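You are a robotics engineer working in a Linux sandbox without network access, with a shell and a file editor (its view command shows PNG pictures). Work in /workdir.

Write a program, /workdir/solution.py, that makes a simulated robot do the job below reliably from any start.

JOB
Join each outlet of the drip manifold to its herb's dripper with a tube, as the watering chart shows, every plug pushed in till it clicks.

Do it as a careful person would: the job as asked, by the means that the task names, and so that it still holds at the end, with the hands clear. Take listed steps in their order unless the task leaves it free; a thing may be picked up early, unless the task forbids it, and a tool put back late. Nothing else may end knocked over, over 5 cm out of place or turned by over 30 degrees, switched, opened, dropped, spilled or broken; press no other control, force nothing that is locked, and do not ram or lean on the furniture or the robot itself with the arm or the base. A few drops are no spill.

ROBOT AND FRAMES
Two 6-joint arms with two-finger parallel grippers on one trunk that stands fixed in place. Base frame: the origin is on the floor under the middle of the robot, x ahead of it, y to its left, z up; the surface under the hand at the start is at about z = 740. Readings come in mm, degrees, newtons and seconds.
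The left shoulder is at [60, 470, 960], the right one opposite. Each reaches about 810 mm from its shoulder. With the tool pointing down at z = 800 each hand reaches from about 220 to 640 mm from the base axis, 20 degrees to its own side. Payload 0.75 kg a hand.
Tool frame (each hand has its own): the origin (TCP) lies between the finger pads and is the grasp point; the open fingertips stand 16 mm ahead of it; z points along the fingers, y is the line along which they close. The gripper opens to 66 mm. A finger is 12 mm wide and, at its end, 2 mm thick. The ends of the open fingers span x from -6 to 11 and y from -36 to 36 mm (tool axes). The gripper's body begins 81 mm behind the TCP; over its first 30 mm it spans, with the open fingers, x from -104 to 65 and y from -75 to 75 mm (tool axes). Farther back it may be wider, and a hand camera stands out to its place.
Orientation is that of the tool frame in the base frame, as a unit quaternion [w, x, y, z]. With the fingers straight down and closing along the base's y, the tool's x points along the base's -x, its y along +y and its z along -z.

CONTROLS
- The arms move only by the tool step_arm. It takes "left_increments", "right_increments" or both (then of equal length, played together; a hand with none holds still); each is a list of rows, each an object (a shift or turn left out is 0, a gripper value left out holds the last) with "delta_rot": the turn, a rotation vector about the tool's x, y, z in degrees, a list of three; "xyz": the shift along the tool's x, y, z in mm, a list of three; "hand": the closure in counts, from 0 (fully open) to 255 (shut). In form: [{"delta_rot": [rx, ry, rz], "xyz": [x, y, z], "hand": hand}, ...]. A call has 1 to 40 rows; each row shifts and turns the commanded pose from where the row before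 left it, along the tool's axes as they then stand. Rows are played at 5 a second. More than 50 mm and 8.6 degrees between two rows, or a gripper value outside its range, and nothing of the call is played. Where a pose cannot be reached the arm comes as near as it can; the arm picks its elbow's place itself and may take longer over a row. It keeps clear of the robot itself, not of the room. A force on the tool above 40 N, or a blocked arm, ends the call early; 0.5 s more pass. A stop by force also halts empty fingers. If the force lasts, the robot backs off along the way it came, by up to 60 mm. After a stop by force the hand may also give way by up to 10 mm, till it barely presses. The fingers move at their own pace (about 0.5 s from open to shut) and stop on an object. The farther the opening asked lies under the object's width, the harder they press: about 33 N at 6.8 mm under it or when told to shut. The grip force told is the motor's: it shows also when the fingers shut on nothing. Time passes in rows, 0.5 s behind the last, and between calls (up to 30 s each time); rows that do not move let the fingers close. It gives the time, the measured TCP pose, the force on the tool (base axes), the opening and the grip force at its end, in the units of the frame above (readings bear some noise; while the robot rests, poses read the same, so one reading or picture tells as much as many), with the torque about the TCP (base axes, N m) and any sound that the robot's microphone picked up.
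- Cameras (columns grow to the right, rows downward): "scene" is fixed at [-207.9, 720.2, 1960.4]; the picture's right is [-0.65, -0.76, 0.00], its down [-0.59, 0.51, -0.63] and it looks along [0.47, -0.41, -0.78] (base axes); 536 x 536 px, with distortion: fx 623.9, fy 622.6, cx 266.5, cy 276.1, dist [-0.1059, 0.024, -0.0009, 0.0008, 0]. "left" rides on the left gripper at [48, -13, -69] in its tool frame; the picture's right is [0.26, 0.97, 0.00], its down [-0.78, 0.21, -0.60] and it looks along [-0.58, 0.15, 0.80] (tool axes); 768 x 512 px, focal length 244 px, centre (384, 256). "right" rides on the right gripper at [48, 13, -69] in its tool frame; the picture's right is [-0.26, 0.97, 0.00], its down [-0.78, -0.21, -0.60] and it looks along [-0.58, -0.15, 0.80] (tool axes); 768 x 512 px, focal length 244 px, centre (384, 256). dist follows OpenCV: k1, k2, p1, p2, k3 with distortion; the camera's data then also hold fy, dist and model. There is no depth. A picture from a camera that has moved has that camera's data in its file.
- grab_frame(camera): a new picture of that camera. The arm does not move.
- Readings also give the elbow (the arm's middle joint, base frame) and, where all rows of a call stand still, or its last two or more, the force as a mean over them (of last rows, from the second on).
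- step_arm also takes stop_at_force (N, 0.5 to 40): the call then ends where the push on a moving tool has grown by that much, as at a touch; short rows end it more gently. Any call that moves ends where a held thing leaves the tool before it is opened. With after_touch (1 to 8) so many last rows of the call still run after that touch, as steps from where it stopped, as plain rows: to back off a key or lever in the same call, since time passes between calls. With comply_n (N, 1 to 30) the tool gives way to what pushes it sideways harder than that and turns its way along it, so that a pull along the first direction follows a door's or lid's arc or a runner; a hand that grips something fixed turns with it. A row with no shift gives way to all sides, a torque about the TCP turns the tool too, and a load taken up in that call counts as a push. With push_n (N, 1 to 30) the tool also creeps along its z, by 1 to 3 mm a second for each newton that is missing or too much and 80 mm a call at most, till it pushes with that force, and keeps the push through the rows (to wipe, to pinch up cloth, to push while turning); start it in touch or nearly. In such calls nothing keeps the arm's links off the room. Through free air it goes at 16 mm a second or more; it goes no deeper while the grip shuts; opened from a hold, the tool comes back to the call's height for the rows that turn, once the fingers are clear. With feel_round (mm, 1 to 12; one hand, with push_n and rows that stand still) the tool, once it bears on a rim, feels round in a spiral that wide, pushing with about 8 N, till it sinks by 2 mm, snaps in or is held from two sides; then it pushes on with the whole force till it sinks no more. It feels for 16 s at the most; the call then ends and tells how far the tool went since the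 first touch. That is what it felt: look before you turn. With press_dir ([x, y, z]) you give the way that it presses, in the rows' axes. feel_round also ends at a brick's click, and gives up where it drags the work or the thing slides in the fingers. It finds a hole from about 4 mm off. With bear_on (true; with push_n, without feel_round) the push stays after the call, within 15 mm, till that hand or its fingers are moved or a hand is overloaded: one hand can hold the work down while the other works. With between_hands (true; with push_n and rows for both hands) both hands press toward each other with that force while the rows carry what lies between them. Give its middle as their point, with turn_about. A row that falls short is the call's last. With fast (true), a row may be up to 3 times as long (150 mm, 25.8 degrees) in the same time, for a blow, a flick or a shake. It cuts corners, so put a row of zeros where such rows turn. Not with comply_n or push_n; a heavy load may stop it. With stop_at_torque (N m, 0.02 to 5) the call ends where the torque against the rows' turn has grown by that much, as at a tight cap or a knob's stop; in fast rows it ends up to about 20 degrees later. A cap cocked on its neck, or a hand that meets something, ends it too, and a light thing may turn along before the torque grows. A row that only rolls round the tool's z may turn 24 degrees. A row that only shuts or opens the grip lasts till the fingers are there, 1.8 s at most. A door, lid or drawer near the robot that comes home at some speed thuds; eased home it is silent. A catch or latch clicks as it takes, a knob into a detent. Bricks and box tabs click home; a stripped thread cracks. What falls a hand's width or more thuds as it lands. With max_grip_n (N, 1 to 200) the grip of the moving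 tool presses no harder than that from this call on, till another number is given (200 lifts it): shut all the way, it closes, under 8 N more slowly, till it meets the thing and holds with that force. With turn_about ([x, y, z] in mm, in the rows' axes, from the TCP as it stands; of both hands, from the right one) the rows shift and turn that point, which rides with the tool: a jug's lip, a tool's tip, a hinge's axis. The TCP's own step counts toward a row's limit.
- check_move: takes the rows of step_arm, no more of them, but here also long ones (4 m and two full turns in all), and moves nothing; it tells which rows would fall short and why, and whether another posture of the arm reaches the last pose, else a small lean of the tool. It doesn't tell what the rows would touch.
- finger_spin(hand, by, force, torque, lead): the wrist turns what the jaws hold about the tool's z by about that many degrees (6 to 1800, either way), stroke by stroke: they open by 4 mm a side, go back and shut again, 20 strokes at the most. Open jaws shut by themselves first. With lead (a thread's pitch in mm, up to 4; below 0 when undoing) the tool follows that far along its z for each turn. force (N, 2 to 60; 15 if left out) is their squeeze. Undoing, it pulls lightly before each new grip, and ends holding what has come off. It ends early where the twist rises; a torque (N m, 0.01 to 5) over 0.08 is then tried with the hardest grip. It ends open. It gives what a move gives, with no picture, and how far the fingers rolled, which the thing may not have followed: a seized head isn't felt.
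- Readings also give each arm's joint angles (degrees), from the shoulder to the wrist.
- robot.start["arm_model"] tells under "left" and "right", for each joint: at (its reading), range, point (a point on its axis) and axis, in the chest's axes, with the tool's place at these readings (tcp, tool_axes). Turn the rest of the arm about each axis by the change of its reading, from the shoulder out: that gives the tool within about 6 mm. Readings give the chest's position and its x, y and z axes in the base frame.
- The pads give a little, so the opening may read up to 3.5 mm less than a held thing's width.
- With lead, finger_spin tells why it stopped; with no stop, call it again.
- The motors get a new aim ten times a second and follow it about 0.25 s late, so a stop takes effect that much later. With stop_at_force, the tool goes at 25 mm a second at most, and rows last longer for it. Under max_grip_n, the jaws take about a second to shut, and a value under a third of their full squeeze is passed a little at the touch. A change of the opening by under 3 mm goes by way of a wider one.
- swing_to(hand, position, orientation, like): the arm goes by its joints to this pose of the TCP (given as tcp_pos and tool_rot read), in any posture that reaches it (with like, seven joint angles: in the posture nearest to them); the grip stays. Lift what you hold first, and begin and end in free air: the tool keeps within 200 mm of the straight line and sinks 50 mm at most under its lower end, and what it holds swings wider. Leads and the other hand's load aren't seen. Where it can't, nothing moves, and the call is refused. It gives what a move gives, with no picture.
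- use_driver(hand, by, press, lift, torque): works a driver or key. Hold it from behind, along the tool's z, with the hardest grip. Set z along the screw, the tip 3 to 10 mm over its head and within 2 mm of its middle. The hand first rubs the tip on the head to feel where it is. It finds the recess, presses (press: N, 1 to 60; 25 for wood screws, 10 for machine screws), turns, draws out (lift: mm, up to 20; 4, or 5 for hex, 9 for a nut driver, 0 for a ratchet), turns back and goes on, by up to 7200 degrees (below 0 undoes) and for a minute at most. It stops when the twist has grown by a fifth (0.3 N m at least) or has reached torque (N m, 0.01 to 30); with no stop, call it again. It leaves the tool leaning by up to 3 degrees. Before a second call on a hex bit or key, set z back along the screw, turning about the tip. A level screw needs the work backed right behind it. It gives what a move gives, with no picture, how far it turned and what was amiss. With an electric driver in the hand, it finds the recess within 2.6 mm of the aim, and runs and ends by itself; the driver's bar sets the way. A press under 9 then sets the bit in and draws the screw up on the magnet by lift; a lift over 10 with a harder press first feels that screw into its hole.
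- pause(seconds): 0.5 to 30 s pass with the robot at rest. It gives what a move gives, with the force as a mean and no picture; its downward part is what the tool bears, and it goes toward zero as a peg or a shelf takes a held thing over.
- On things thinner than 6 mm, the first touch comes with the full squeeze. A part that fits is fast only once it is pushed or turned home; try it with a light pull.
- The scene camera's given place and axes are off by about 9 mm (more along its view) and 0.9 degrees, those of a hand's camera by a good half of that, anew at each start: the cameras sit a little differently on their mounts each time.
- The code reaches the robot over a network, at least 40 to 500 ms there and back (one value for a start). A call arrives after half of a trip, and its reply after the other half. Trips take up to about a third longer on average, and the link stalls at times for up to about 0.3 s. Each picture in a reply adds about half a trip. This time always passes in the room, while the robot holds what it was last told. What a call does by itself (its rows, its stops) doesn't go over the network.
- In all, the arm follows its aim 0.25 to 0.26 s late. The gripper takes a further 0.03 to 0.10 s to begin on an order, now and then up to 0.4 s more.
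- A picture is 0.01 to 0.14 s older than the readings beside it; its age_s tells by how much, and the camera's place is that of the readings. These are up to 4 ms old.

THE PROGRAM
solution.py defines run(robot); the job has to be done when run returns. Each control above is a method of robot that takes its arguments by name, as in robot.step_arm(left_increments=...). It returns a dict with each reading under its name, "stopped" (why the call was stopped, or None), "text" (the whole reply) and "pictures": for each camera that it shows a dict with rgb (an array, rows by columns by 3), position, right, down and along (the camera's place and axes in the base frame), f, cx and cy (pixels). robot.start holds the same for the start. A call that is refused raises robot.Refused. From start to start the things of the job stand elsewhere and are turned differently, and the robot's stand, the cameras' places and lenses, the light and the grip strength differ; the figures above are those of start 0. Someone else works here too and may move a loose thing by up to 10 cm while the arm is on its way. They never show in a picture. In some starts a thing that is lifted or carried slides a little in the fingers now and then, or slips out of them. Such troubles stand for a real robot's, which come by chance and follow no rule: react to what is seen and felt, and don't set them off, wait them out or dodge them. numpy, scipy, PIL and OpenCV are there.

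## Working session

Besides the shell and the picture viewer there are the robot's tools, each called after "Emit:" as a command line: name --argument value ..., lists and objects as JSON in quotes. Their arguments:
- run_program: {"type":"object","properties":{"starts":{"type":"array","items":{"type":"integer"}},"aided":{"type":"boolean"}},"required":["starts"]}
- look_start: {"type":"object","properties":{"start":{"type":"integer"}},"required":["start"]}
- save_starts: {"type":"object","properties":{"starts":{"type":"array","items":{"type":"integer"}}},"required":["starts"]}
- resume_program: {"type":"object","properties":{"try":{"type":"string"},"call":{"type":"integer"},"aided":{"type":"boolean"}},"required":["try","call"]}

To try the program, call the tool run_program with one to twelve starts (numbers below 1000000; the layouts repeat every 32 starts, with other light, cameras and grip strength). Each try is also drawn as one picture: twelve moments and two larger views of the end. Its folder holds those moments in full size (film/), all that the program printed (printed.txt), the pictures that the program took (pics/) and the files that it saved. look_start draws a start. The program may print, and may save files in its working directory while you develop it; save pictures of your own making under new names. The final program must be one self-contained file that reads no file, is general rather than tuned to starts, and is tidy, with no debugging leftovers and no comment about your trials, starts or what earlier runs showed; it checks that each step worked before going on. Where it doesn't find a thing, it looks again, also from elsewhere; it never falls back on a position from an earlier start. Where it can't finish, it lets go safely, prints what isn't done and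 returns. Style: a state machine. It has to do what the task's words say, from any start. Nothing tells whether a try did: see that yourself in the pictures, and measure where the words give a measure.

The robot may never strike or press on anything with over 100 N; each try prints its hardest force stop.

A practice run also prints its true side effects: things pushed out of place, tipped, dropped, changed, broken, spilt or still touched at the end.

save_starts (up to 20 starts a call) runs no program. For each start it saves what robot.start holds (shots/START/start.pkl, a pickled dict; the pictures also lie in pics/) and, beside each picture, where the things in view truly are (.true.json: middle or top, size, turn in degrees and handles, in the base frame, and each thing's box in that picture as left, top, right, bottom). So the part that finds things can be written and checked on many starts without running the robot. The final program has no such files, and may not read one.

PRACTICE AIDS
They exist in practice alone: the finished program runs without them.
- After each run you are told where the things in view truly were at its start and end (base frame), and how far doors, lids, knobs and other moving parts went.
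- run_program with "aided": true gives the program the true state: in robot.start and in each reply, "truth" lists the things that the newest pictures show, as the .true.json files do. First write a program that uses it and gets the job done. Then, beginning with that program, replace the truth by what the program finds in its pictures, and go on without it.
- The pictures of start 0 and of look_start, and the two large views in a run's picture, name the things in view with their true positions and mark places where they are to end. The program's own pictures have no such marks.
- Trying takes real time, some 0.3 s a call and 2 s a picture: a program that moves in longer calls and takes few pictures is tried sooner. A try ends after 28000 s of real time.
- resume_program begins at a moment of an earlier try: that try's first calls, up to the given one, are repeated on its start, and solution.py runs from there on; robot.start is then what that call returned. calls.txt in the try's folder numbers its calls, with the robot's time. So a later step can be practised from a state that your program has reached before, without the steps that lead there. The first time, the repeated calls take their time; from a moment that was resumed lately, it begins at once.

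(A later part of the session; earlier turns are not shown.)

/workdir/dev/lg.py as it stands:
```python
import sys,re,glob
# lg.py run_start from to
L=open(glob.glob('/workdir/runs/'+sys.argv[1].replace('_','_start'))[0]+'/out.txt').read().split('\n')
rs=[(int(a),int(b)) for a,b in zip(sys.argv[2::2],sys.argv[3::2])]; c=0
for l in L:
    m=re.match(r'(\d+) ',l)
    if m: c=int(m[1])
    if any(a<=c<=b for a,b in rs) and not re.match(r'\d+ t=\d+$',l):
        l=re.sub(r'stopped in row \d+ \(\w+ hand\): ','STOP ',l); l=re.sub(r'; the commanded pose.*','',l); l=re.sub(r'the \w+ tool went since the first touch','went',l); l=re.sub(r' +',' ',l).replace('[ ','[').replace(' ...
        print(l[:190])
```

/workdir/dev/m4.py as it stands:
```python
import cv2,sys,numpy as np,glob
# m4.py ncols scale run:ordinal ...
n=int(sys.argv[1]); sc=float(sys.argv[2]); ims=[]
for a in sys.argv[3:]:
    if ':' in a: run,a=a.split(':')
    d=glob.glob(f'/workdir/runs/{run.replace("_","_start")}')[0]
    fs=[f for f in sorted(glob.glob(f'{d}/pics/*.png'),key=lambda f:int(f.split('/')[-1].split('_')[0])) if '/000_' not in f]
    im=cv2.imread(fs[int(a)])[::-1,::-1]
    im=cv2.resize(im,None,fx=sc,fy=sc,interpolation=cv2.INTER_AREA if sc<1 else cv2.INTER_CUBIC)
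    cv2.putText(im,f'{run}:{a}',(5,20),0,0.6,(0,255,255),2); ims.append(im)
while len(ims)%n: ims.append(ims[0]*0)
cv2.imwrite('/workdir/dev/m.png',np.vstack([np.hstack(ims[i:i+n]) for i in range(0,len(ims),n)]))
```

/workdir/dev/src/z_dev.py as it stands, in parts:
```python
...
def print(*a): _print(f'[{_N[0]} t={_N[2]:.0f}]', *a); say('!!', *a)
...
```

Emit:
run_program --starts '[0,1,2,3,5,6,7,8,9,10,11,12]' --aided true

```text
start 0: the program ran to its end; ended at 466 s after 293 calls; force stops 1, the hardest at 40 N; side effects: dl tube0 b is still touched; dl tube0 is still touched; picture: runs/023_start0/film.png
truly, at the start (base frame, mm): drip tube middle [558.0, 322.0, 743.0]; tube plug middle [476.0, 317.0, 747.0], turned -117.0 degrees; tube plug middle [459.0, 283.0, 747.0], turned -117.0 degrees; drip tube middle [441.0, 471.0, 743.0]; tube plug middle [332.0, 452.0, 747.0], turned -57.0 degrees; tube plug middle [352.0, 420.0, 747.0], turned -57.0 degrees; drip tube middle [617.0, 572.0, 743.0]; tube plug middle [512.0, 543.0, 747.0], turned -64.0 degrees; tube plug middle [528.0, 509.0, 747.0], turned -64.0 degrees; drip tube middle [470.0, -190.0, 743.0]; tube plug middle [391.0, -111.0, 747.0], turned -124.0 degrees; tube plug middle [362.0, -163.0, 747.0], turned -116.0 degrees; drip tube middle [465.0, -244.0, 745.0]; tube plug middle [357.0, -236.0, 747.0], turned -85.0 degrees; tube plug middle [359.0, -277.0, 747.0], turned -80.0 degrees; drip tube middle [426.0, -341.0, 743.0]
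truly, at the end (base frame, mm): drip tube middle [446.0, -150.0, 843.0]; tube plug middle [539.0, -102.0, 830.0], turned 130.0 degrees; tube plug middle [363.0, -102.0, 838.0], turned 104.0 degrees; drip tube middle [503.0, -24.0, 899.0]; tube plug middle [439.0, -16.0, 800.0], turned -80.0 degrees; tube plug middle [545.0, 41.0, 830.0], turned -59.0 degrees; drip tube middle [491.0, 34.0, 914.0]; tube plug middle [438.0, 86.0, 800.0], turned -69.0 degrees; tube plug middle [543.0, -30.0, 830.0], turned -57.0 degrees; drip tube middle [470.0, -190.0, 743.0]; tube plug middle [391.0, -111.0, 747.0], turned -124.0 degrees; drip tube middle [465.0, -244.0, 745.0]; drip tube middle [426.0, -341.0, 743.0]; tube plug middle [317.0, -336.0, 747.0], turned -83.0 degrees; tube plug middle [322.0, -374.0, 747.0], turned -83.0 degrees; drip manifold middle [429.0, 61.0, 764.0], turned -89.0 degrees
[226 t=369] TAKE: the fingers have not shut on the plug
[248 t=400] TAKE: the fingers have not shut on the plug
[268 t=430] TAKE: the fingers have not shut on the plug
[292 t=463] TAKE: the fingers have not shut on the plug
[293 t=466] LET_GO: a move was stopped: stopped in row 9 (left hand): the force on the tool passed its limit at 40 N (the readings are from after the stop) (hand on the other arm); the commanded pose is now the measured one
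[293 t=466] Not done: outlet 1 is not joined to its dripper.
[293 t=466] Not done: outlet 2 is not joined to its dripper.
[293 t=466] Not done: outlet 4 is not joined to its dripper.
[293 t=466] Not done: outlet 5 is not joined to its dripper.
taken [2, 5] [3, 4, 5] calls 293 pics 94 t 466 real 1639

start 1: the program ran to its end; ended at 464 s after 298 calls; force stops 0; side effects: none; picture: runs/023_start1/film.png
truly, at the start (base frame, mm): drip tube middle [489.0, 327.0, 743.0]; tube plug middle [384.0, 302.0, 747.0], turned -71.0 degrees; tube plug middle [397.0, 266.0, 747.0], turned -71.0 degrees; drip tube middle [486.0, 434.0, 743.0]; tube plug middle [380.0, 418.0, 747.0], turned -74.0 degrees; tube plug middle [383.0, 402.0, 747.0], turned -80.0 degrees; drip tube middle [515.0, 513.0, 745.0]; tube plug middle [420.0, 553.0, 749.0], turned 58.0 degrees; tube plug middle [411.0, 538.0, 747.0], turned 82.0 degrees; drip tube middle [595.0, -209.0, 757.0]; tube plug middle [511.0, -197.0, 747.0], turned -114.0 degrees; tube plug middle [496.0, -232.0, 747.0], turned -114.0 degrees; drip tube middle [419.0, -228.0, 743.0]; tube plug middle [345.0, -148.0, 747.0], turned -127.0 degrees; tube plug middle [323.0, -178.0, 747.0], turned -127.0 degrees; drip tube middle [603.0, -337.0, 743.0]
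truly, at the end (base frame, mm): drip tube middle [468.0, 12.0, 911.0]; tube plug middle [414.0, 7.0, 800.0], turned -68.0 degrees; tube plug middle [535.0, 58.0, 830.0], turned -42.0 degrees; drip tube middle [518.0, 79.0, 895.0]; tube plug middle [433.0, 107.0, 800.0], turned -85.0 degrees; tube plug middle [533.0, -14.0, 830.0], turned -56.0 degrees; drip tube middle [397.0, 312.0, 745.0]; tube plug middle [306.0, 364.0, 749.0], turned 52.0 degrees; tube plug middle [295.0, 343.0, 747.0], turned 81.0 degrees; drip tube middle [595.0, -209.0, 757.0]; tube plug middle [511.0, -197.0, 747.0], turned -114.0 degrees; tube plug middle [496.0, -232.0, 747.0], turned -114.0 degrees; drip tube middle [419.0, -228.0, 743.0]; tube plug middle [345.0, -148.0, 747.0], turned -127.0 degrees; tube plug middle [323.0, -178.0, 747.0], turned -127.0 degrees; drip tube middle [603.0, -337.0, 743.0]
[162 t=252] INSERT: the plug does not come to rest over the dripper
[187 t=296] INSERT: the plug does not come to rest over the outlet
[202 t=316] INSERT: the plug does not come to rest over the outlet
[244 t=380] TAKE: no hanging plug is found
[257 t=398] TAKE: no hanging plug is found
[270 t=417] TAKE: no hanging plug is found
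[283 t=435] TAKE: no hanging plug is found
[298 t=464] FETCH: the tube is not where it was
[298 t=464] Not done: outlet 1 is not joined to its dripper.
[298 t=464] Not done: outlet 2 is not joined to its dripper.
[298 t=464] Not done: outlet 4 is not joined to its dripper.
[298 t=464] Not done: outlet 5 is not joined to its dripper.
taken [2, 5] [3, 4] calls 298 pics 83 t 464 real 1539

start 2: the program ran to its end; ended at 845 s after 546 calls; force stops 0; side effects: dl tube3 is still touched; picture: runs/023_start2/film.png
truly, at the start (base frame, mm): drip tube middle [536.0, 374.0, 743.0]; tube plug middle [425.0, 378.0, 747.0], turned -59.0 degrees; tube plug middle [444.0, 346.0, 747.0], turned -59.0 degrees; drip tube middle [652.0, 401.0, 743.0]; tube plug middle [550.0, 439.0, 747.0], turned -101.0 degrees; tube plug middle [543.0, 402.0, 747.0], turned -101.0 degrees; drip tube middle [446.0, 426.0, 743.0]; tube plug middle [353.0, 464.0, 747.0], turned -118.0 degrees; tube plug middle [335.0, 431.0, 747.0], turned -118.0 degrees; drip tube middle [473.0, -128.0, 770.0]; tube plug middle [389.0, -70.0, 747.0], turned -104.0 degrees; tube plug middle [378.0, -107.0, 747.0], turned -105.0 degrees; drip tube middle [579.0, -223.0, 743.0]; tube plug middle [478.0, -262.0, 747.0], turned -59.0 degrees; tube plug middle [497.0, -294.0, 747.0], turned -59.0 degrees; drip tube middle [410.0, -360.0, 743.0]
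truly, at the end (base frame, mm): drip tube middle [460.0, 23.0, 906.0]; tube plug middle [422.0, 112.0, 800.0], turned -90.0 degrees; tube plug middle [524.0, -27.0, 830.0], turned -57.0 degrees; drip tube middle [458.0, -25.0, 910.0]; tube plug middle [523.0, -99.0, 830.0], turned 134.0 degrees; tube plug middle [421.0, 44.0, 800.0], turned 81.0 degrees; drip tube middle [496.0, -24.0, 855.0]; tube plug middle [526.0, 45.0, 830.0], turned 124.0 degrees; tube plug middle [420.0, 10.0, 800.0], turned 94.0 degrees; drip tube middle [419.0, -184.0, 755.0]; tube plug middle [326.0, -227.0, 750.0], turned 143.0 degrees; drip tube middle [462.0, 135.0, 910.0]; tube plug middle [529.0, 189.0, 830.0], turned -136.0 degrees; tube plug middle [421.0, 78.0, 800.0], turned -100.0 degrees; drip tube middle [470.0, 181.0, 906.0]; tube plug middle [423.0, 180.0, 800.0], turned 77.0 degrees
[138 t=224] INSERT: the plug has not clicked
[360 t=569] TAKE: the plug does not come between the fingers
[374 t=588] TAKE: the hanging plug is not seen
[395 t=615] TAKE: the hanging plug is not seen
[407 t=634] TAKE: the hanging plug is not seen
[494 t=776] FETCH: the fingers have not shut on one tube
[499 t=784] FETCH: the right arm has no way to [ 305.   15. 1040.]
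[514 t=802] FETCH: the fingers have not shut on one tube
[530 t=824] FETCH: the fingers have not shut on one tube
[546 t=845] FETCH: the fingers have not shut on one tube
[546 t=845] Not done: outlet 2 is not joined to its dripper.
taken [0, 2, 3, 4, 5] [1, 2, 3, 4, 5] calls 546 pics 151 t 845 real 2445

start 3: the program ran to its end; ended at 795 s after 548 calls; force stops 0; side effects: none; picture: runs/023_start3/film.png
truly, at the start (base frame, mm): drip tube middle [516.0, 357.0, 743.0]; tube plug middle [411.0, 386.0, 747.0], turned -95.0 degrees; tube plug middle [408.0, 348.0, 747.0], turned -96.0 degrees; drip tube middle [406.0, 406.0, 743.0]; tube plug middle [319.0, 443.0, 747.0], turned -128.0 degrees; tube plug middle [296.0, 414.0, 747.0], turned -128.0 degrees; drip tube middle [630.0, 475.0, 743.0]; tube plug middle [533.0, 525.0, 747.0], turned -107.0 degrees; tube plug middle [522.0, 488.0, 747.0], turned -107.0 degrees; drip tube middle [632.0, -180.0, 743.0]; tube plug middle [522.0, -201.0, 747.0], turned -52.0 degrees; tube plug middle [546.0, -231.0, 747.0], turned -52.0 degrees; drip tube middle [516.0, -192.0, 749.0]; tube plug middle [419.0, -147.0, 747.0], turned -107.0 degrees; tube plug middle [408.0, -183.0, 747.0], turned -107.0 degrees; drip tube middle [550.0, -315.0, 743.0]
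truly, at the end (base frame, mm): drip tube middle [469.0, 44.0, 912.0]; tube plug middle [418.0, 102.0, 800.0], turned -65.0 degrees; tube plug middle [539.0, -16.0, 830.0], turned -55.0 degrees; drip tube middle [495.0, -25.0, 852.0]; tube plug middle [538.0, 55.0, 830.0], turned 133.0 degrees; tube plug middle [411.0, 1.0, 800.0], turned 92.0 degrees; drip tube middle [463.0, -28.0, 911.0]; tube plug middle [414.0, 35.0, 800.0], turned 82.0 degrees; drip tube middle [464.0, 216.0, 909.0]; tube plug middle [420.0, 136.0, 800.0], turned 97.0 degrees; tube plug middle [534.0, 272.0, 830.0], turned 53.0 degrees; drip tube middle [517.0, 172.0, 840.0]; tube plug middle [537.0, 128.0, 830.0], turned -122.0 degrees; tube plug middle [423.0, 170.0, 800.0], turned -107.0 degrees; drip tube middle [463.0, 135.0, 909.0]; tube plug middle [536.0, 200.0, 830.0], turned -127.0 degrees
[96 t=128] INSERT: the plug does not come to rest over the outlet
[147 t=199] INSERT: the dripper is not where it was
[156 t=221] INSERT: the plug has not clicked
[336 t=487] INSERT: the plug has not clicked
[356 t=521] FETCH: the right arm has no way to [ 380. -250. 1000.]
[360 t=525] FETCH: the right arm has no way to [ 305.   15. 1040.]
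[451 t=663] FETCH: the fingers have not shut on one tube
[456 t=670] FETCH: the right arm has no way to [ 305.   15. 1040.]
[548 t=795] unseen [('dripper', 5), ('dripper', 0)]
taken [0, 1, 2, 3, 4, 5] [0, 1, 2, 3, 4, 5] calls 548 pics 145 t 795 real 2312

start 5: the program ran to its end; ended at 693 s after 494 calls; force stops 0; side effects: none; picture: runs/023_start5/film.png
truly, at the start (base frame, mm): drip tube middle [425.0, 462.0, 743.0]; tube plug middle [318.0, 450.0, 747.0], turned -73.0 degrees; tube plug middle [324.0, 416.0, 747.0], turned -73.0 degrees; drip tube middle [520.0, 505.0, 745.0]; tube plug middle [407.0, 495.0, 747.0], turned -75.0 degrees; tube plug middle [435.0, 434.0, 748.0], turned -63.0 degrees; drip tube middle [403.0, 539.0, 743.0]; tube plug middle [294.0, 547.0, 747.0], turned -84.0 degrees; tube plug middle [298.0, 509.0, 747.0], turned -84.0 degrees; drip tube middle [468.0, -73.0, 748.0]; tube plug middle [402.0, -23.0, 747.0], turned -61.0 degrees; tube plug middle [420.0, -56.0, 747.0], turned -61.0 degrees; drip tube middle [520.0, -169.0, 743.0]; tube plug middle [411.0, -165.0, 747.0], turned -82.0 degrees; tube plug middle [416.0, -202.0, 747.0], turned -82.0 degrees; drip tube middle [458.0, -273.0, 743.0]
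truly, at the end (base frame, mm): drip tube middle [510.0, 115.0, 896.0]; tube plug middle [436.0, 168.0, 800.0], turned -81.0 degrees; tube plug middle [512.0, 13.0, 830.0], turned -55.0 degrees; drip tube middle [474.0, 30.0, 912.0]; tube plug middle [438.0, 100.0, 800.0], turned -66.0 degrees; tube plug middle [510.0, -59.0, 830.0], turned -57.0 degrees; drip tube middle [463.0, 49.0, 914.0]; tube plug middle [514.0, 84.0, 830.0], turned 139.0 degrees; tube plug middle [438.0, 66.0, 801.0], turned 114.0 degrees; drip tube middle [468.0, -73.0, 748.0]; tube plug middle [402.0, -23.0, 747.0], turned -61.0 degrees; tube plug middle [420.0, -56.0, 747.0], turned -61.0 degrees; drip tube middle [453.0, 195.0, 907.0]; tube plug middle [518.0, 229.0, 830.0], turned -125.0 degrees; tube plug middle [437.0, 134.0, 800.0], turned -78.0 degrees; drip tube middle [476.0, 221.0, 906.0]
[66 t=84] INSERT: the plug has not clicked
[112 t=148] INSERT: the plug has not clicked
[201 t=288] INSERT: the plug has not clicked
[284 t=406] INSERT: the plug has not clicked
[442 t=632] FETCH: the tube is not where it was
[447 t=639] FETCH: the right arm has no way to [ 305.   15. 1040.]
[462 t=654] FETCH: the tube is not where it was
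[478 t=673] FETCH: the tube is not where it was
[494 t=692] FETCH: the tube is not where it was
[494 t=692] Not done: outlet 2 is not joined to its dripper.
taken [0, 2, 3, 4, 5] [1, 2, 3, 4, 5] calls 494 pics 137 t 692 real 2094

start 6: the program ran to its end; ended at 366 s after 260 calls; force stops 0; side effects: dl tube1 is still touched; picture: runs/023_start6/film.png
truly, at the start (base frame, mm): drip tube middle [539.0, 329.0, 745.0]; tube plug middle [432.0, 331.0, 747.0], turned -83.0 degrees; tube plug middle [433.0, 308.0, 747.0], turned -86.0 degrees; drip tube middle [538.0, 362.0, 748.0]; tube plug middle [458.0, 432.0, 747.0], turned 42.0 degrees; tube plug middle [447.0, 416.0, 748.0], turned 66.0 degrees; drip tube middle [439.0, 459.0, 743.0]; tube plug middle [365.0, 427.0, 747.0], turned -99.0 degrees; tube plug middle [359.0, 389.0, 747.0], turned -98.0 degrees; drip tube middle [547.0, -164.0, 743.0]; tube plug middle [435.0, -166.0, 747.0], turned -57.0 degrees; tube plug middle [456.0, -198.0, 747.0], turned -57.0 degrees; drip tube middle [401.0, -253.0, 743.0]; tube plug middle [294.0, -280.0, 747.0], turned -62.0 degrees; tube plug middle [311.0, -313.0, 747.0], turned -62.0 degrees; drip tube middle [513.0, -385.0, 743.0]
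truly, at the end (base frame, mm): drip tube middle [508.0, -66.0, 924.0]; tube plug middle [511.0, -27.0, 830.0], turned -23.0 degrees; tube plug middle [532.0, -56.0, 814.0], turned -43.0 degrees; drip tube middle [425.0, -37.0, 953.0]; tube plug middle [363.0, 24.0, 915.0], turned 39.0 degrees; tube plug middle [370.0, 11.0, 905.0], turned 84.0 degrees; drip tube middle [500.0, -30.0, 845.0]; tube plug middle [512.0, 44.0, 830.0], turned 133.0 degrees; tube plug middle [439.0, 6.0, 800.0], turned 85.0 degrees; drip tube middle [547.0, -164.0, 743.0]; tube plug middle [435.0, -166.0, 747.0], turned -57.0 degrees; tube plug middle [456.0, -198.0, 747.0], turned -57.0 degrees; drip tube middle [513.0, -385.0, 743.0]; tube plug middle [410.0, -420.0, 747.0], turned -81.0 degrees; drip manifold middle [427.0, 84.0, 764.0], turned -87.0 degrees; herb trough middle [540.0, 80.0, 794.0], turned -91.0 degrees
[78 t=101] TAKE: no hanging plug is found
[129 t=180] INSERT: the plug has not clicked
[181 t=262] INSERT: the plug is not clearly seen between the fingers
[184 t=265] INSERT: the plug does not get to its socket as it sits in the right hand
[205 t=294] INSERT: the plug does not get to its socket as it sits in the right hand
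[247 t=348] TAKE: the hanging plug is not seen
[260 t=366] TAKE: no hanging plug is found
[260 t=366] Not done: outlet 1 is not joined to its dripper.
[260 t=366] Not done: outlet 2 is not joined to its dripper.
[260 t=366] Not done: outlet 3 is not joined to its dripper.
[260 t=366] Not done: outlet 4 is not joined to its dripper.
[260 t=366] Not done: outlet 5 is not joined to its dripper.
taken [5] [3, 4] calls 260 pics 85 t 366 real 1433

start 7: the program ran to its end; ended at 232 s after 157 calls; force stops 0; side effects: dl tube3 is still touched; picture: runs/023_start7/film.png
truly, at the start (base frame, mm): drip tube middle [548.0, 322.0, 743.0]; tube plug middle [456.0, 375.0, 747.0], turned -116.0 degrees; tube plug middle [439.0, 341.0, 747.0], turned -117.0 degrees; drip tube middle [579.0, 430.0, 743.0]; tube plug middle [475.0, 462.0, 747.0], turned -97.0 degrees; tube plug middle [470.0, 425.0, 747.0], turned -97.0 degrees; drip tube middle [416.0, 487.0, 743.0]; tube plug middle [318.0, 512.0, 747.0], turned -110.0 degrees; tube plug middle [305.0, 477.0, 747.0], turned -110.0 degrees; drip tube middle [438.0, -219.0, 743.0]; tube plug middle [335.0, -182.0, 747.0], turned -99.0 degrees; tube plug middle [329.0, -220.0, 747.0], turned -99.0 degrees; drip tube middle [476.0, -327.0, 743.0]; tube plug middle [369.0, -306.0, 747.0], turned -91.0 degrees; tube plug middle [368.0, -344.0, 747.0], turned -91.0 degrees; drip tube middle [608.0, -370.0, 743.0]
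truly, at the end (base frame, mm): drip tube middle [548.0, 322.0, 743.0]; tube plug middle [456.0, 375.0, 747.0], turned -116.0 degrees; tube plug middle [439.0, 341.0, 747.0], turned -117.0 degrees; drip tube middle [579.0, 430.0, 743.0]; tube plug middle [475.0, 462.0, 747.0], turned -97.0 degrees; tube plug middle [470.0, 425.0, 747.0], turned -97.0 degrees; drip tube middle [434.0, 89.0, 859.0]; tube plug middle [384.0, 10.0, 784.0], turned -44.0 degrees; tube plug middle [505.0, 29.0, 830.0], turned -41.0 degrees; drip tube middle [342.0, 41.0, 929.0]; tube plug middle [294.0, 9.0, 785.0], turned -168.0 degrees; tube plug middle [340.0, 12.0, 906.0], turned -109.0 degrees; drip tube middle [476.0, -327.0, 743.0]; tube plug middle [369.0, -306.0, 747.0], turned -91.0 degrees; tube plug middle [368.0, -344.0, 747.0], turned -91.0 degrees; drip tube middle [608.0, -370.0, 743.0]
[96 t=144] INSERT: the plug does not come to rest over the outlet
[111 t=163] INSERT: the plug does not come to rest over the outlet
[126 t=182] INSERT: the plug does not come to rest over the outlet
[130 t=187] INSERT: the outlet is not where it was
[157 t=232] TAKE: the hanging plug is not seen
[157 t=232] Not done: outlet 1 is not joined to its dripper.
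[157 t=232] Not done: outlet 2 is not joined to its dripper.
[157 t=232] Not done: outlet 3 is not joined to its dripper.
[157 t=232] Not done: outlet 4 is not joined to its dripper.
[157 t=232] Not done: outlet 5 is not joined to its dripper.
[157 t=232] Not done: outlet 6 is not joined to its dripper.
taken [] [3] calls 157 pics 44 t 232 real 778

start 8: the program ran to its end; ended at 546 s after 372 calls; force stops 0; side effects: dl tube5 b is still touched; dl tube5 is still touched; picture: runs/023_start8/film.png
truly, at the start (base frame, mm): drip tube middle [606.0, 476.0, 743.0]; tube plug middle [509.0, 427.0, 747.0], turned -52.0 degrees; tube plug middle [528.0, 400.0, 747.0], turned -55.0 degrees; drip tube middle [416.0, 466.0, 743.0]; tube plug middle [365.0, 567.0, 747.0], turned -142.0 degrees; tube plug middle [312.0, 512.0, 747.0], turned -127.0 degrees; drip tube middle [424.0, 433.0, 749.0]; tube plug middle [316.0, 449.0, 748.0], turned -88.0 degrees; tube plug middle [318.0, 413.0, 747.0], turned -90.0 degrees; drip tube middle [414.0, -192.0, 743.0]; tube plug middle [330.0, -122.0, 747.0], turned -120.0 degrees; tube plug middle [311.0, -155.0, 747.0], turned -120.0 degrees; drip tube middle [592.0, -192.0, 743.0]; tube plug middle [499.0, -246.0, 747.0], turned -49.0 degrees; tube plug middle [514.0, -267.0, 747.0], turned -56.0 degrees; drip tube middle [456.0, -317.0, 743.0]
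truly, at the end (base frame, mm): drip tube middle [467.0, 8.0, 910.0]; tube plug middle [406.0, 69.0, 800.0], turned -84.0 degrees; tube plug middle [542.0, -54.0, 830.0], turned -52.0 degrees; drip tube middle [459.0, 80.0, 911.0]; tube plug middle [536.0, 18.0, 830.0], turned 138.0 degrees; tube plug middle [401.0, 137.0, 800.0], turned 108.0 degrees; drip tube middle [461.0, 33.0, 908.0]; tube plug middle [529.0, 89.0, 830.0], turned 140.0 degrees; tube plug middle [407.0, 36.0, 801.0], turned 103.0 degrees; drip tube middle [414.0, -192.0, 743.0]; tube plug middle [330.0, -122.0, 747.0], turned -120.0 degrees; tube plug middle [311.0, -155.0, 747.0], turned -120.0 degrees; drip tube middle [592.0, -192.0, 743.0]; tube plug middle [499.0, -246.0, 747.0], turned -49.0 degrees; tube plug middle [514.0, -267.0, 747.0], turned -56.0 degrees; drip tube middle [446.0, 198.0, 951.0]
[249 t=358] INSERT: the plug does not come to rest over the outlet
[318 t=460] TAKE: the fingers have not shut on the plug
[336 t=489] TAKE: the fingers have not shut on the plug
[354 t=517] TAKE: the fingers have not shut on the plug
[372 t=546] TAKE: the fingers have not shut on the plug
[372 t=546] LET_GO: the right arm has no way to [335. 177. 805.]
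[372 t=546] Not done: outlet 1 is not joined to its dripper.
[372 t=546] Not done: outlet 2 is not joined to its dripper.
[372 t=546] Not done: outlet 4 is not joined to its dripper.
taken [2, 4, 5] [2, 3, 4, 5] calls 372 pics 109 t 546 real 1890

start 9: the program ran to its end; ended at 840 s after 499 calls; force stops 0; side effects: dl tube4 a is still touched; picture: runs/023_start9/film.png
truly, at the start (base frame, mm): drip tube middle [541.0, 264.0, 778.0]; tube plug middle [454.0, 307.0, 747.0], turned -106.0 degrees; tube plug middle [444.0, 270.0, 747.0], turned -106.0 degrees; drip tube middle [679.0, 385.0, 743.0]; tube plug middle [599.0, 459.0, 747.0], turned -123.0 degrees; tube plug middle [578.0, 428.0, 747.0], turned -123.0 degrees; drip tube middle [478.0, 424.0, 743.0]; tube plug middle [374.0, 457.0, 747.0], turned -97.0 degrees; tube plug middle [369.0, 420.0, 747.0], turned -97.0 degrees; drip tube middle [463.0, -136.0, 743.0]; tube plug middle [365.0, -109.0, 747.0], turned -57.0 degrees; tube plug middle [385.0, -141.0, 747.0], turned -57.0 degrees; drip tube middle [449.0, -300.0, 743.0]; tube plug middle [343.0, -273.0, 747.0], turned -94.0 degrees; tube plug middle [340.0, -310.0, 747.0], turned -94.0 degrees; drip tube middle [550.0, -403.0, 743.0]
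truly, at the end (base frame, mm): drip tube middle [546.0, 47.0, 887.0]; tube plug middle [560.0, -49.0, 830.0], turned 117.0 degrees; tube plug middle [468.0, 92.0, 800.0], turned 127.0 degrees; drip tube middle [488.0, -66.0, 873.0]; tube plug middle [501.0, -71.0, 753.0], turned -31.0 degrees; tube plug middle [553.0, -121.0, 830.0], turned -57.0 degrees; drip tube middle [495.0, -38.0, 895.0]; tube plug middle [566.0, 21.0, 830.0], turned 135.0 degrees; tube plug middle [452.0, -8.0, 800.0], turned 100.0 degrees; drip tube middle [463.0, -135.0, 743.0]; tube plug middle [364.0, -109.0, 747.0], turned -57.0 degrees; tube plug middle [384.0, -138.0, 747.0], turned -57.0 degrees; drip tube middle [484.0, 36.0, 859.0]; tube plug middle [460.0, 24.0, 838.0], turned 30.0 degrees; tube plug middle [411.0, -43.0, 764.0], turned 60.0 degrees; drip tube middle [550.0, -403.0, 743.0]
[27 t=43] SURVEY: the outlets and drippers are not all in sight
[57 t=90] SURVEY: the outlets and drippers are not all in sight
[87 t=137] SURVEY: the outlets and drippers are not all in sight
[150 t=239] TAKE: the hanging plug is not seen
[172 t=270] TAKE: the plug does not come between the fingers
[188 t=297] TAKE: the hanging plug is not seen
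[254 t=411] INSERT: the plug does not come to rest over the outlet
[422 t=702] INSERT: the plug does not come to rest over the outlet
[437 t=724] INSERT: the plug does not come to rest over the outlet
[453 t=753] INSERT: the plug has not clicked
[455 t=756] CARRY: the right arm has no way to [398.  34. 889.]
[499 t=840] INSERT: the plug has not clicked
[499 t=840] Not done: outlet 1 is not joined to its dripper.
[499 t=840] Not done: outlet 2 is not joined to its dripper.
[499 t=840] Not done: outlet 4 is not joined to its dripper.
[499 t=840] Not done: outlet 5 is not joined to its dripper.
taken [2, 5] [3, 4, 5] calls 499 pics 155 t 840 real 2201

start 10: the program ran to its end; ended at 772 s after 457 calls; force stops 0; side effects: dl tube3 b is still touched; picture: runs/023_start10/film.png
truly, at the start (base frame, mm): drip tube middle [524.0, 364.0, 743.0]; tube plug middle [420.0, 332.0, 747.0], turned -63.0 degrees; tube plug middle [437.0, 299.0, 747.0], turned -63.0 degrees; drip tube middle [426.0, 368.0, 743.0]; tube plug middle [323.0, 336.0, 747.0], turned -67.0 degrees; tube plug middle [338.0, 301.0, 747.0], turned -67.0 degrees; drip tube middle [535.0, 536.0, 743.0]; tube plug middle [426.0, 535.0, 747.0], turned -79.0 degrees; tube plug middle [433.0, 498.0, 747.0], turned -79.0 degrees; drip tube middle [481.0, -259.0, 748.0]; tube plug middle [452.0, -161.0, 749.0], turned 3.0 degrees; tube plug middle [430.0, -165.0, 747.0], turned 35.0 degrees; drip tube middle [414.0, -231.0, 751.0]; tube plug middle [311.0, -246.0, 748.0], turned 90.0 degrees; tube plug middle [312.0, -263.0, 747.0], turned 114.0 degrees; drip tube middle [425.0, -360.0, 743.0]
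truly, at the end (base frame, mm): drip tube middle [459.0, 45.0, 912.0]; tube plug middle [409.0, 106.0, 800.0], turned -67.0 degrees; tube plug middle [522.0, -23.0, 830.0], turned -54.0 degrees; drip tube middle [456.0, -28.0, 870.0]; tube plug middle [522.0, 48.0, 830.0], turned 127.0 degrees; tube plug middle [393.0, 6.0, 800.0], turned 91.0 degrees; drip tube middle [436.0, -57.0, 877.0]; tube plug middle [398.0, 39.0, 800.0], turned -94.0 degrees; tube plug middle [523.0, -95.0, 830.0], turned -53.0 degrees; drip tube middle [449.0, 145.0, 923.0]; tube plug middle [522.0, 193.0, 830.0], turned -125.0 degrees; tube plug middle [396.0, 67.0, 832.0], turned -123.0 degrees; drip tube middle [395.0, -226.0, 746.0]; tube plug middle [295.0, -261.0, 748.0], turned 101.0 degrees; tube plug middle [309.0, -288.0, 747.0], turned 131.0 degrees; drip tube middle [486.0, 177.0, 895.0]
[329] heard thud
[338 t=576] TAKE: no hanging plug is found
[350 t=598] TAKE: the hanging plug is not seen
[363 t=616] TAKE: no hanging plug is found
[375 t=637] TAKE: the hanging plug is not seen
[457 t=771] INSERT: the outlet is not where it was
[457 t=771] Not done: outlet 2 is not joined to its dripper.
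[457 t=771] Not done: outlet 4 is not joined to its dripper.
taken [0, 2, 4, 5] [1, 2, 3, 4, 5] calls 457 pics 132 t 771 real 2272

start 11: the program ran to its end; ended at 404 s after 292 calls; force stops 0; side effects: dl tube0 is still touched; picture: runs/023_start11/film.png
truly, at the start (base frame, mm): drip tube middle [488.0, 293.0, 743.0]; tube plug middle [422.0, 286.0, 747.0], turned -127.0 degrees; tube plug middle [399.0, 256.0, 747.0], turned -127.0 degrees; drip tube middle [441.0, 411.0, 743.0]; tube plug middle [332.0, 403.0, 747.0], turned -75.0 degrees; tube plug middle [342.0, 366.0, 747.0], turned -75.0 degrees; drip tube middle [594.0, 543.0, 743.0]; tube plug middle [488.0, 521.0, 747.0], turned -68.0 degrees; tube plug middle [502.0, 486.0, 747.0], turned -68.0 degrees; drip tube middle [401.0, -116.0, 743.0]; tube plug middle [300.0, -76.0, 747.0], turned -102.0 degrees; tube plug middle [292.0, -113.0, 747.0], turned -102.0 degrees; drip tube middle [504.0, -252.0, 743.0]; tube plug middle [396.0, -238.0, 747.0], turned -87.0 degrees; tube plug middle [398.0, -276.0, 747.0], turned -87.0 degrees; drip tube middle [423.0, -393.0, 743.0]
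truly, at the end (base frame, mm): drip tube middle [358.0, -28.0, 1116.0]; tube plug middle [356.0, -23.0, 986.0], turned 156.0 degrees; tube plug middle [307.0, 2.0, 1121.0], turned 147.0 degrees; drip tube middle [450.0, 0.0, 910.0]; tube plug middle [521.0, 40.0, 830.0], turned -44.0 degrees; drip tube middle [458.0, 39.0, 913.0]; tube plug middle [404.0, 102.0, 800.0], turned -78.0 degrees; tube plug middle [517.0, -32.0, 830.0], turned -50.0 degrees; drip tube middle [401.0, -116.0, 743.0]; tube plug middle [300.0, -76.0, 747.0], turned -102.0 degrees; tube plug middle [292.0, -113.0, 747.0], turned -102.0 degrees; drip tube middle [504.0, -252.0, 743.0]; tube plug middle [396.0, -238.0, 747.0], turned -87.0 degrees; tube plug middle [398.0, -276.0, 747.0], turned -87.0 degrees; drip tube middle [423.0, -393.0, 743.0]; tube plug middle [324.0, -348.0, 747.0], turned -104.0 degrees
[58 t=70] TAKE: the plug does not come between the fingers
[206 t=284] FETCH: the left arm has no way to [ 351. -125.  745.]
[239 t=331] TAKE: the hanging plug is not seen
[257 t=354] TAKE: the hanging plug is not seen
[277 t=381] INSERT: the plug does not get to its socket as it sits in the right hand
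[292 t=404] TAKE: the hanging plug is not seen
[292 t=404] Not done: outlet 1 is not joined to its dripper.
[292 t=404] Not done: outlet 2 is not joined to its dripper.
[292 t=404] Not done: outlet 4 is not joined to its dripper.
[292 t=404] Not done: outlet 5 is not joined to its dripper.
taken [2, 5] [3, 4] calls 292 pics 93 t 404 real 1371

start 12: the program ran to its end; ended at 352 s after 198 calls; force stops 1, the hardest at 40 N; side effects: dl tube4 is still touched; picture: runs/023_start12/film.png
truly, at the start (base frame, mm): drip tube middle [530.0, 350.0, 744.0]; tube plug middle [444.0, 293.0, 747.0], turned -58.0 degrees; tube plug middle [464.0, 261.0, 747.0], turned -57.0 degrees; drip tube middle [442.0, 370.0, 743.0]; tube plug middle [339.0, 404.0, 747.0], turned -98.0 degrees; tube plug middle [333.0, 366.0, 747.0], turned -98.0 degrees; drip tube middle [502.0, 488.0, 743.0]; tube plug middle [408.0, 541.0, 747.0], turned -109.0 degrees; tube plug middle [395.0, 505.0, 747.0], turned -109.0 degrees; drip tube middle [592.0, -176.0, 743.0]; tube plug middle [483.0, -196.0, 747.0], turned -59.0 degrees; tube plug middle [502.0, -228.0, 747.0], turned -59.0 degrees; drip tube middle [413.0, -235.0, 744.0]; tube plug middle [305.0, -209.0, 747.0], turned -72.0 degrees; tube plug middle [317.0, -245.0, 747.0], turned -72.0 degrees; drip tube middle [445.0, -308.0, 743.0]
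truly, at the end (base frame, mm): drip tube middle [530.0, 350.0, 744.0]; tube plug middle [445.0, 290.0, 747.0], turned -57.0 degrees; tube plug middle [464.0, 261.0, 747.0], turned -57.0 degrees; drip tube middle [477.0, -32.0, 903.0]; tube plug middle [540.0, 38.0, 831.0], turned 140.0 degrees; tube plug middle [424.0, -31.0, 800.0], turned 102.0 degrees; drip tube middle [454.0, 28.0, 888.0]; tube plug middle [544.0, -33.0, 830.0], turned 141.0 degrees; drip tube middle [592.0, -176.0, 743.0]; tube plug middle [483.0, -196.0, 747.0], turned -59.0 degrees; tube plug middle [502.0, -228.0, 747.0], turned -59.0 degrees; drip tube middle [360.0, 47.0, 934.0]; tube plug middle [326.0, 2.0, 798.0], turned -155.0 degrees; tube plug middle [358.0, 7.0, 904.0], turned -84.0 degrees; drip tube middle [445.0, -308.0, 743.0]; tube plug middle [341.0, -338.0, 747.0], turned -64.0 degrees
[160 t=282] INSERT: the plug has not clicked
[163 t=286] CARRY: a move was stopped: stopped in row 4 (right hand): the force on the tool passed its limit at 40 N (the readings are from after the stop); the commanded pose is now the measured one
[165 t=289] CARRY: the right arm has no way to [388.  81. 892.]
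[167 t=292] CARRY: the right arm has no way to [375.  79. 892.]
[198 t=352] TAKE: the hanging plug is not seen
[198 t=352] Not done: outlet 1 is not joined to its dripper.
[198 t=352] Not done: outlet 2 is not joined to its dripper.
[198 t=352] Not done: outlet 3 is not joined to its dripper.
[198 t=352] Not done: outlet 4 is not joined to its dripper.
[198 t=352] Not done: outlet 5 is not joined to its dripper.
taken [5] [3, 4] calls 198 pics 58 t 352 real 1137
```

```bash
cd /workdir/dev; cat > pushes.py <<'E'
import re,glob,sys,numpy as np
np.set_printoptions(precision=1,suppress=True)
G={}
for f in sorted(glob.glob(f'/workdir/runs/{sys.argv[1]}_start*/out.txt')):
    prev=''
    for l in open(f):
        if 'PUSH' in l:
            w=l.split(); v=[np.fromstring(x,sep=' ') for x in re.findall(r'\[(.*?)\]',l)]
            if w[3]=='snap': G.setdefault(w[1]+w[2],[]).append(np.r_[v[0],v[1],v[2],int(w[-3])])
            else: print(f.split('/')[-2][9:],prev.split()[0],re.sub(' +',' ',l.strip()[5:]),re.sub(' +',' ',prev.split('touch:')[-1][:20]),'sank' if 'sank' in prev else prev.strip()[-50:])
        prev=l
for k,v in sorted(G.items()): print(k,len(v),'mean',np.mean(v,0),'sd',np.std(v,0))
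E
python pushes.py 023
```

```text
12 159 r o ---- before [0.6 1.3 2.5] after [ 7.6 -0.1 -11.2] [ 6.8 -0.7 11.6] 54 az 9  [4.5, 0.1, -7.9] st sank
2 137 r d ---- before [ 0.5 -0.6 4.3] after [-0.1 0. -8.8] [ 6.4 -0.3 7.3] 51 az 60  [-2.5, -1.9, -6.6]
 ool went since the first touch: [-2.5, -1.9, -6.6]
3 155 r d ---- before [0.3 0.2 3.7] after [-0.3 -1.5 -8.5] [ 5.8 -0.2 9.6] 49 az 60  [-2.1, -4.0, -7.8]  sank
3 335 l o ---- before [ 1.3 -0.9 6.5] after [ 5.9 0.6 -6.7] [ 4. 0.4 10.5] 51 az -3  [3.5, 1.5, -5.6] st sank
5 65 r d ---- before [-1.2 -1.5 5.1] after [ 4.1 0.3 -6.4] [ 5.4 -0.2 10.5] 48 az 59  [-0.7, 2.5, -5.9] s sank
5 111 r o ---- before [ 2. 0.3 11.3] after [12.2 2.9 -9.8] [ 6. -0.7 8.8] 55 az 2  [6.6, 0.0, -9.4] st sank
5 200 l o ---- before [ 1.3 -1.1 5.8] after [-12.5 -6.3 -19.5] [4.8 0.1 9.9] 46 az 0  [-15.2, -4.0, -17.8 sank
5 283 r o ---- before [ 1. 2.1 11.1] after [10.1 1.1 -8.6] [ 8.2 -0.1 7.9] 48 az 22  [7.1, 0.7, -9.1] st sank
6 128 r o ---- before [1.4 2.2 9.2] after [ 3. 0.1 -6.6] [ 6.5 -0.2 6.5] 49 az 5  [0.1, -2.5, -6.0] s sank
9 452 r o ---- before [ 2.7 0.2 10.3] after [ 11.2 -1.2 -10.9] [ 8.9 -0.5 8.8] 49 az -8  [7.0, -2.6, -8.4] s sank
9 498 l o ---- before [ 1. -0.8 6. ] after [ 5.8 0.2 -6.4] [ 7.4 -0.1 7.3] 48 az -9  [3.7, 1.5, -5.2] st sank
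ld 10 mean [  0.1  -0.4   4.1   2.5   0.  -10.7   4.7   0.6   8.2  49.5] sd [0.6 0.4 1.5 1.8 0.8 1.1 1.  1.2 2.3 1.1]
lo 10 mean [  1.5   0.    6.    3.6   0.8 -10.7   5.8   0.6   9.1  55.3] sd [0.8 0.9 1.4 1.2 0.6 0.8 1.7 0.2 1.4 7.5]
rd 30 mean [  0.    0.6   4.2   1.5  -0.1 -10.4   4.9  -0.2   8.7  48.6] sd [0.7 0.9 2.5 1.2 0.9 0.9 1.9 0.1 2.3 4.6]
ro 23 mean [  1.    0.7   7.6   2.8   0.2 -10.6   7.   -0.3   8.   48.3] sd [0.8 1.1 2.9 1.7 0.5 1.1 1.6 0.2 1.4 4.3]
```

```bash
cd /workdir/dev; python lg.py 023_7 80 131 | cut -c1-130
```

```text
80 t=117 r1 [323 -2 914] F=[1 1 1] w=12.7
81 PIC 30 right (316, 1, 904, 32)
 plug_in_hand [7. -0.2 6.3] pitch 49 q=0.75 exp [7.3 -0. 6.3] pitch 49 q=1.00
82 t=119 l1 [342 4 956] F=[1 1 0] w=35.9
83 t=124 l19 [337 357 1025] F=[-3 0 -2] w=36.2
== CARRY call 83 outlet 5 real 388
84 t=129 r24 [378 -13 888] F=[-2 -4 0] w=12.5
== INSERT call 84 outlet 5 real 407
85 PIC 31 right (379, -14, 877, 8)
 plug_in_hand [6.9 -0.3 7.1] pitch 46 q=0.72 exp [7. -0.2 6.3] pitch 49 q=0.75
 follow_manifold [400.8 68.5] -84.6 [5.9 4.4]
 socket_top [408.5 -17.2 789. ] moved [-0.3 -1.1 0. ]
86 t=131 r4 [391 -12 839] F=[1 0 2] w=12.5
87 PIC 32 right
 plug_in_hand [6.8 -0.4 7.8] pitch 46 q=0.78 exp [6.9 -0.3 7.1] pitch 46 q=0.72
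 socket_top [408.5 -17.2 789. ] moved [-0. 0.1 -0. ]
88 t=133 r6 [404 -7 827] F=[-1 -2 2] w=12.5
89 t=134 r1 [404 -7 826] F=[-1 -2 2] w=12.5
90 t=135 r2 [390 -14 835] F=[2 5 0] w=12.5
91 t=137 r6 [404 -9 830] F=[-2 -3 3] w=12.5
92 t=138 r1 [404 -8 828] F=[-1 0 1] w=12.5
93 t=140 r2 [391 -13 837] F=[3 6 0] w=12.5
94 t=142 r6 [403 -10 828] F=[-1 -4 1] w=12.5
95 t=143 r1 [404 -8 829] F=[0 1 1] w=12.5
96 t=144 r2 [390 -14 836] F=[2 5 0] w=12.5
!! INSERT: the plug does not come to rest over the outlet
== RECOVER call 96 outlet 5 real 471
98 t=146 l1 [338 357 1027] F=[-1 0 0] w=36.2
== CARRY call 98 outlet 5 real 477
99 t=148 r3 [363 -13 889] F=[0 0 0] w=12.5
== INSERT call 99 outlet 5 real 483
100 PIC 33 right (361, -15, 879, 17)
 plug_in_hand [6.8 -0.5 8.1] pitch 46 q=0.56 exp [6.8 -0.4 7.8] pitch 46 q=0.78
 follow_manifold [400.8 68.5] -84.6 [7.1 4.4]
 socket_top [408.7 -17.2 789. ] moved [-0.1 -1.1 0. ]
101 t=150 r6 [391 -12 843] F=[1 1 1] w=12.5
102 PIC 34 right
 plug_in_hand [6.7 -0.5 8.3] pitch 45 q=0.81 exp [6.8 -0.5 8.1] pitch 46 q=0.56
 socket_top [408.6 -17.3 788.9] moved [-0.2 -0.1 -0.1]
103 t=152 r6 [402 -8 828] F=[-2 -4 2] w=12.5
104 t=153 r1 [403 -8 829] F=[0 0 2] w=12.5
105 t=155 r2 [390 -12 836] F=[3 4 0] w=12.5
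106 t=157 r6 [404 -10 829] F=[-2 -3 2] w=12.5
107 t=158 r1 [404 -9 829] F=[-1 -2 1] w=12.5
108 t=159 r2 [390 -13 837] F=[3 6 0] w=12.5
109 t=161 r6 [403 -9 831] F=[-2 -4 2] w=12.5
110 t=162 r1 [403 -8 830] F=[0 -2 1] w=12.5
111 t=163 r2 [390 -13 837] F=[2 4 0] w=12.5
!! INSERT: the plug does not come to rest over the outlet
== RECOVER call 111 outlet 5 real 547
113 t=166 l1 [339 356 1027] F=[1 0 0] w=36.2
== CARRY call 113 outlet 5 real 555
114 t=167 r5 [350 -14 889] F=[0 1 -1] w=12.5
== INSERT call 114 outlet 5 real 561
115 PIC 35 right (346, -17, 879, 26)
 plug_in_hand [6.9 -0.4 7.5] pitch 44 q=0.72 exp [6.7 -0.5 8.3] pitch 45 q=0.81
 follow_manifold [400.8 68.5] -84.6 [8.3 4.1]
 socket_top [408.8 -17.1 789. ] moved [-0.1 -1. 0. ]
116 t=170 r6 [391 -12 843] F=[0 1 1] w=12.5
117 PIC 36 right
 plug_in_hand [6.9 -0.5 7.9] pitch 45 q=0.67 exp [6.9 -0.4 7.5] pitch 44 q=0.72
 socket_top [408.6 -17.1 788.9] moved [-0.2 -0.1 -0.1]
118 t=172 r6 [404 -8 829] F=[-2 -4 2] w=12.5
119 t=173 r1 [405 -8 828] F=[-2 -2 0] w=12.5
120 t=174 r2 [391 -13 836] F=[2 4 -1] w=12.5
121 t=176 r6 [404 -8 829] F=[-2 -4 2] w=12.5
122 t=177 r1 [404 -7 829] F=[0 0 2] w=12.5
123 t=178 r2 [391 -13 837] F=[2 5 0] w=12.5
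124 t=180 r6 [405 -9 830] F=[-2 -4 1] w=12.5
125 t=181 r1 [406 -8 830] F=[0 1 1] w=12.5
126 t=182 r2 [390 -12 837] F=[2 5 0] w=12.5
!! INSERT: the plug does not come to rest over the outlet
== RECOVER call 126 outlet 5 real 632
128 t=185 l1 [339 356 1027] F=[-1 1 0] w=36.2
== CARRY call 128 outlet 5 real 637
129 t=187 r6 [336 -15 889] F=[-1 -1 0] w=12.5
== INSERT call 129 outlet 5 real 645
130 PIC 37 right (331, -18, 881, 36)
 plug_in_hand [7.4 0. 5.2] pitch 47 q=0.58 exp [6.9 -0.5 7.9] pitch 45 q=0.67
 follow_manifold [400.8 68.5] -84.6 [5.5 4.2]
!! INSERT: the outlet is not where it was
== LET_GO call 130 outlet 5 real 648
131 t=189 r6 [331 -15 809] F=[-1 1 2] w=12.5
```

```bash
cd /workdir/dev; python lg.py 023_0 204 228 | grep -v merged | cut -c1-150; python lg.py 023_8 304 320 | grep -v merged| cut -c1-150
```

```text
204 t=334 r6 [542 -107 857] F=[0 -1 2] w=12.6
205 t=335 r1 [542 -108 855] F=[-3 -2 1] w=12.6
206 t=339 r5 [544 -107 843] F=[-3 -1 3] w=12.6 went: [0.7, 0.5, -5.6] heard: snap STOP sank
 PUSH r d snap before [-0.2 1.3 1.7] after [2.3 -0.7 -10.2] [5.4 -0.2 7.4] 49 az 57
207 t=341 r1 [546 -108 843] F=[1 -1 0] w=35.5
208 t=342 r5 [522 -141 852] F=[5 3 -2] w=35.5
209 t=344 r2 [491 -191 894] F=[3 2 -3] w=35.5
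== PRESENT call 209 outlet 4 real 1196
210 t=347 l12 [354 -95 926] F=[0 -1 2] w=3.3
== TAKE call 210 outlet 4 real 1210
211 t=348 r1 [488 -192 893] F=[2 1 -1] w=65.5
212 t=350 r7 [400 -192 964] F=[0 0 -2] w=65.5
213 PIC 63 right (362, -70, 887, 41)
 plugs_in_air [366.5 -75.3 886.2] [-3 84 -54] q=0.89; [367.7 -81.3 888.9] [-5 84 -54] q=0.86 exp [375.5 -67.5 915. ] [0 0 -100] q=1.00
214 t=352 r5 [379 -127 898] F=[0 -1 2] w=65.5
215 PIC 64 right (361, -71, 884, 36)
 plugs_in_air [362. -74. 885.5] [18 64 -75] q=0.89; [361.9 -73.7 885.5] [19 63 -76] q=0.89 exp [366.5 -75.3 886.2] [-2 63 -78] q=1.00
217 PIC 65 right (361, -71, 884, 36)
 plugs_in_air [362.2 -73.3 885.2] [19 64 -75] q=0.89; [362.1 -73.1 885.2] [19 63 -75] q=0.89 exp [366.5 -75.3 886.2] [-2 63 -78] q=1.00
218 t=363 r40 [360 -96 882] F=[2 1 3] w=65.5
219 PIC 66 right (352, -75, 876, 23)
 plugs_in_air [354. -81.9 877.5] [-15 32 -94] q=0.86; [354. -81.9 877.4] [-15 32 -94] q=0.86 exp [362.2 -73.3 885.2] [19 64 -75] q=1.00
220 t=365 r1 [361 -97 879] F=[1 0 2] w=43.7
221 t=366 r3 [367 -76 892] F=[0 -1 -3] w=43.7
222 PIC 67 right (350, -76, 875, 23)
 plugs_in_air [352.5 -82.2 878. ] [-19 32 -93] q=0.97; [352.5 -82.2 878. ] [-19 33 -93] q=0.94 exp [359.2 -67.4 884.9] [0 66 -75] q=1.00
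223 t=368 r1 [365 -72 897] F=[-2 -2 2] w=43.7
224 PIC 68 right (350, -76, 875, 23)
 plugs_in_air [352.1 -82.1 877.9] [-19 32 -93] q=0.89; [352.1 -82. 877.9] [-19 32 -93] q=0.86 exp [358.6 -66.1 885.1] [-1 68 -74] q=1.00
225 t=369 r1 [366 -73 896] F=[-1 -3 0] w=6.7
226 PIC 69 right (352, -82, 872, 12)
 plug_in_hand [17. -0.4 -14.2] pitch 83 q=0.58 exp [8.2 -0. 8.4] pitch 50 q=1.00
!! TAKE: the fingers have not shut on the plug
== RECOVER call 226 outlet 4 real 1320
228 t=373 r1 [364 -72 896] F=[-1 -2 3] w=26.6
304 t=449 l8 [368 297 974] F=[0 -2 -2] w=66.0
305 PIC 84 left
 plugs_in_air [332.5 158.7 909.9] [-13 -11 -99] q=0.86; [332.4 158.4 909.8] [-13 -11 -99] q=0.86 exp [336.2 173.4 915. ] [0 0 -100] q=1.00
306 t=451 l5 [347 208 928] F=[0 0 2] w=66.0
307 PIC 85 left
 plugs_in_air [335.1 174.4 913.5] [-16 -32 -94] q=0.86; [335.1 174.4 913.5] [-16 -32 -94] q=0.86 exp [332.5 158.7 909.9] [-9 -7 -99] q=1.00
309 PIC 86 left
 plugs_in_air [335.1 174.8 913.1] [-16 -33 -93] q=0.86; [335.1 174.8 913.1] [-16 -33 -93] q=0.86 exp [332.5 158.7 909.9] [-9 -7 -99] q=1.00
310 t=454 l6 [347 201 925] F=[1 0 1] w=66.0
311 PIC 87 left
 plugs_in_air [336.4 173.9 911.1] [-18 -35 -92] q=0.92; [336.4 173.9 911.1] [-18 -35 -92] q=0.92 exp [335.1 174.8 913.1] [-16 -33 -93] q=1.00
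312 t=456 l1 [346 201 924] F=[-1 -1 0] w=44.0
313 t=457 l2 [357 180 933] F=[-2 2 1] w=44.0
314 PIC 88 left
 plugs_in_air [336.4 173.2 910.7] [-16 -37 -91] q=0.83; [336.4 173.2 910.7] [-16 -37 -91] q=0.81 exp [335.9 174.8 911.4] [-17 -35 -92] q=1.00
315 t=458 l1 [356 179 931] F=[2 0 1] w=44.0
316 PIC 89 left
 plugs_in_air [336.3 174.3 910.4] [-14 -39 -91] q=0.89; [336.3 174.2 910.4] [-15 -38 -91] q=0.83 exp [335.8 174.3 911.1] [-17 -35 -92] q=1.00
317 t=460 l1 [355 179 930] F=[1 1 2] w=10.0
318 PIC 90 left
 plug_in_hand [5.8 4.1 8.9] pitch 53 q=0.92 exp [6. 0. 7.6] pitch 50 q=1.00
!! TAKE: the fingers have not shut on the plug
== RECOVER call 318 outlet 0 real 1646
320 t=463 l1 [355 179 930] F=[0 0 2] w=27.2
```

```bash
cd /workdir/dev; python m4.py 2 0.8 023_0:64 66 023_8:89 90
```

```text
(no output)
```

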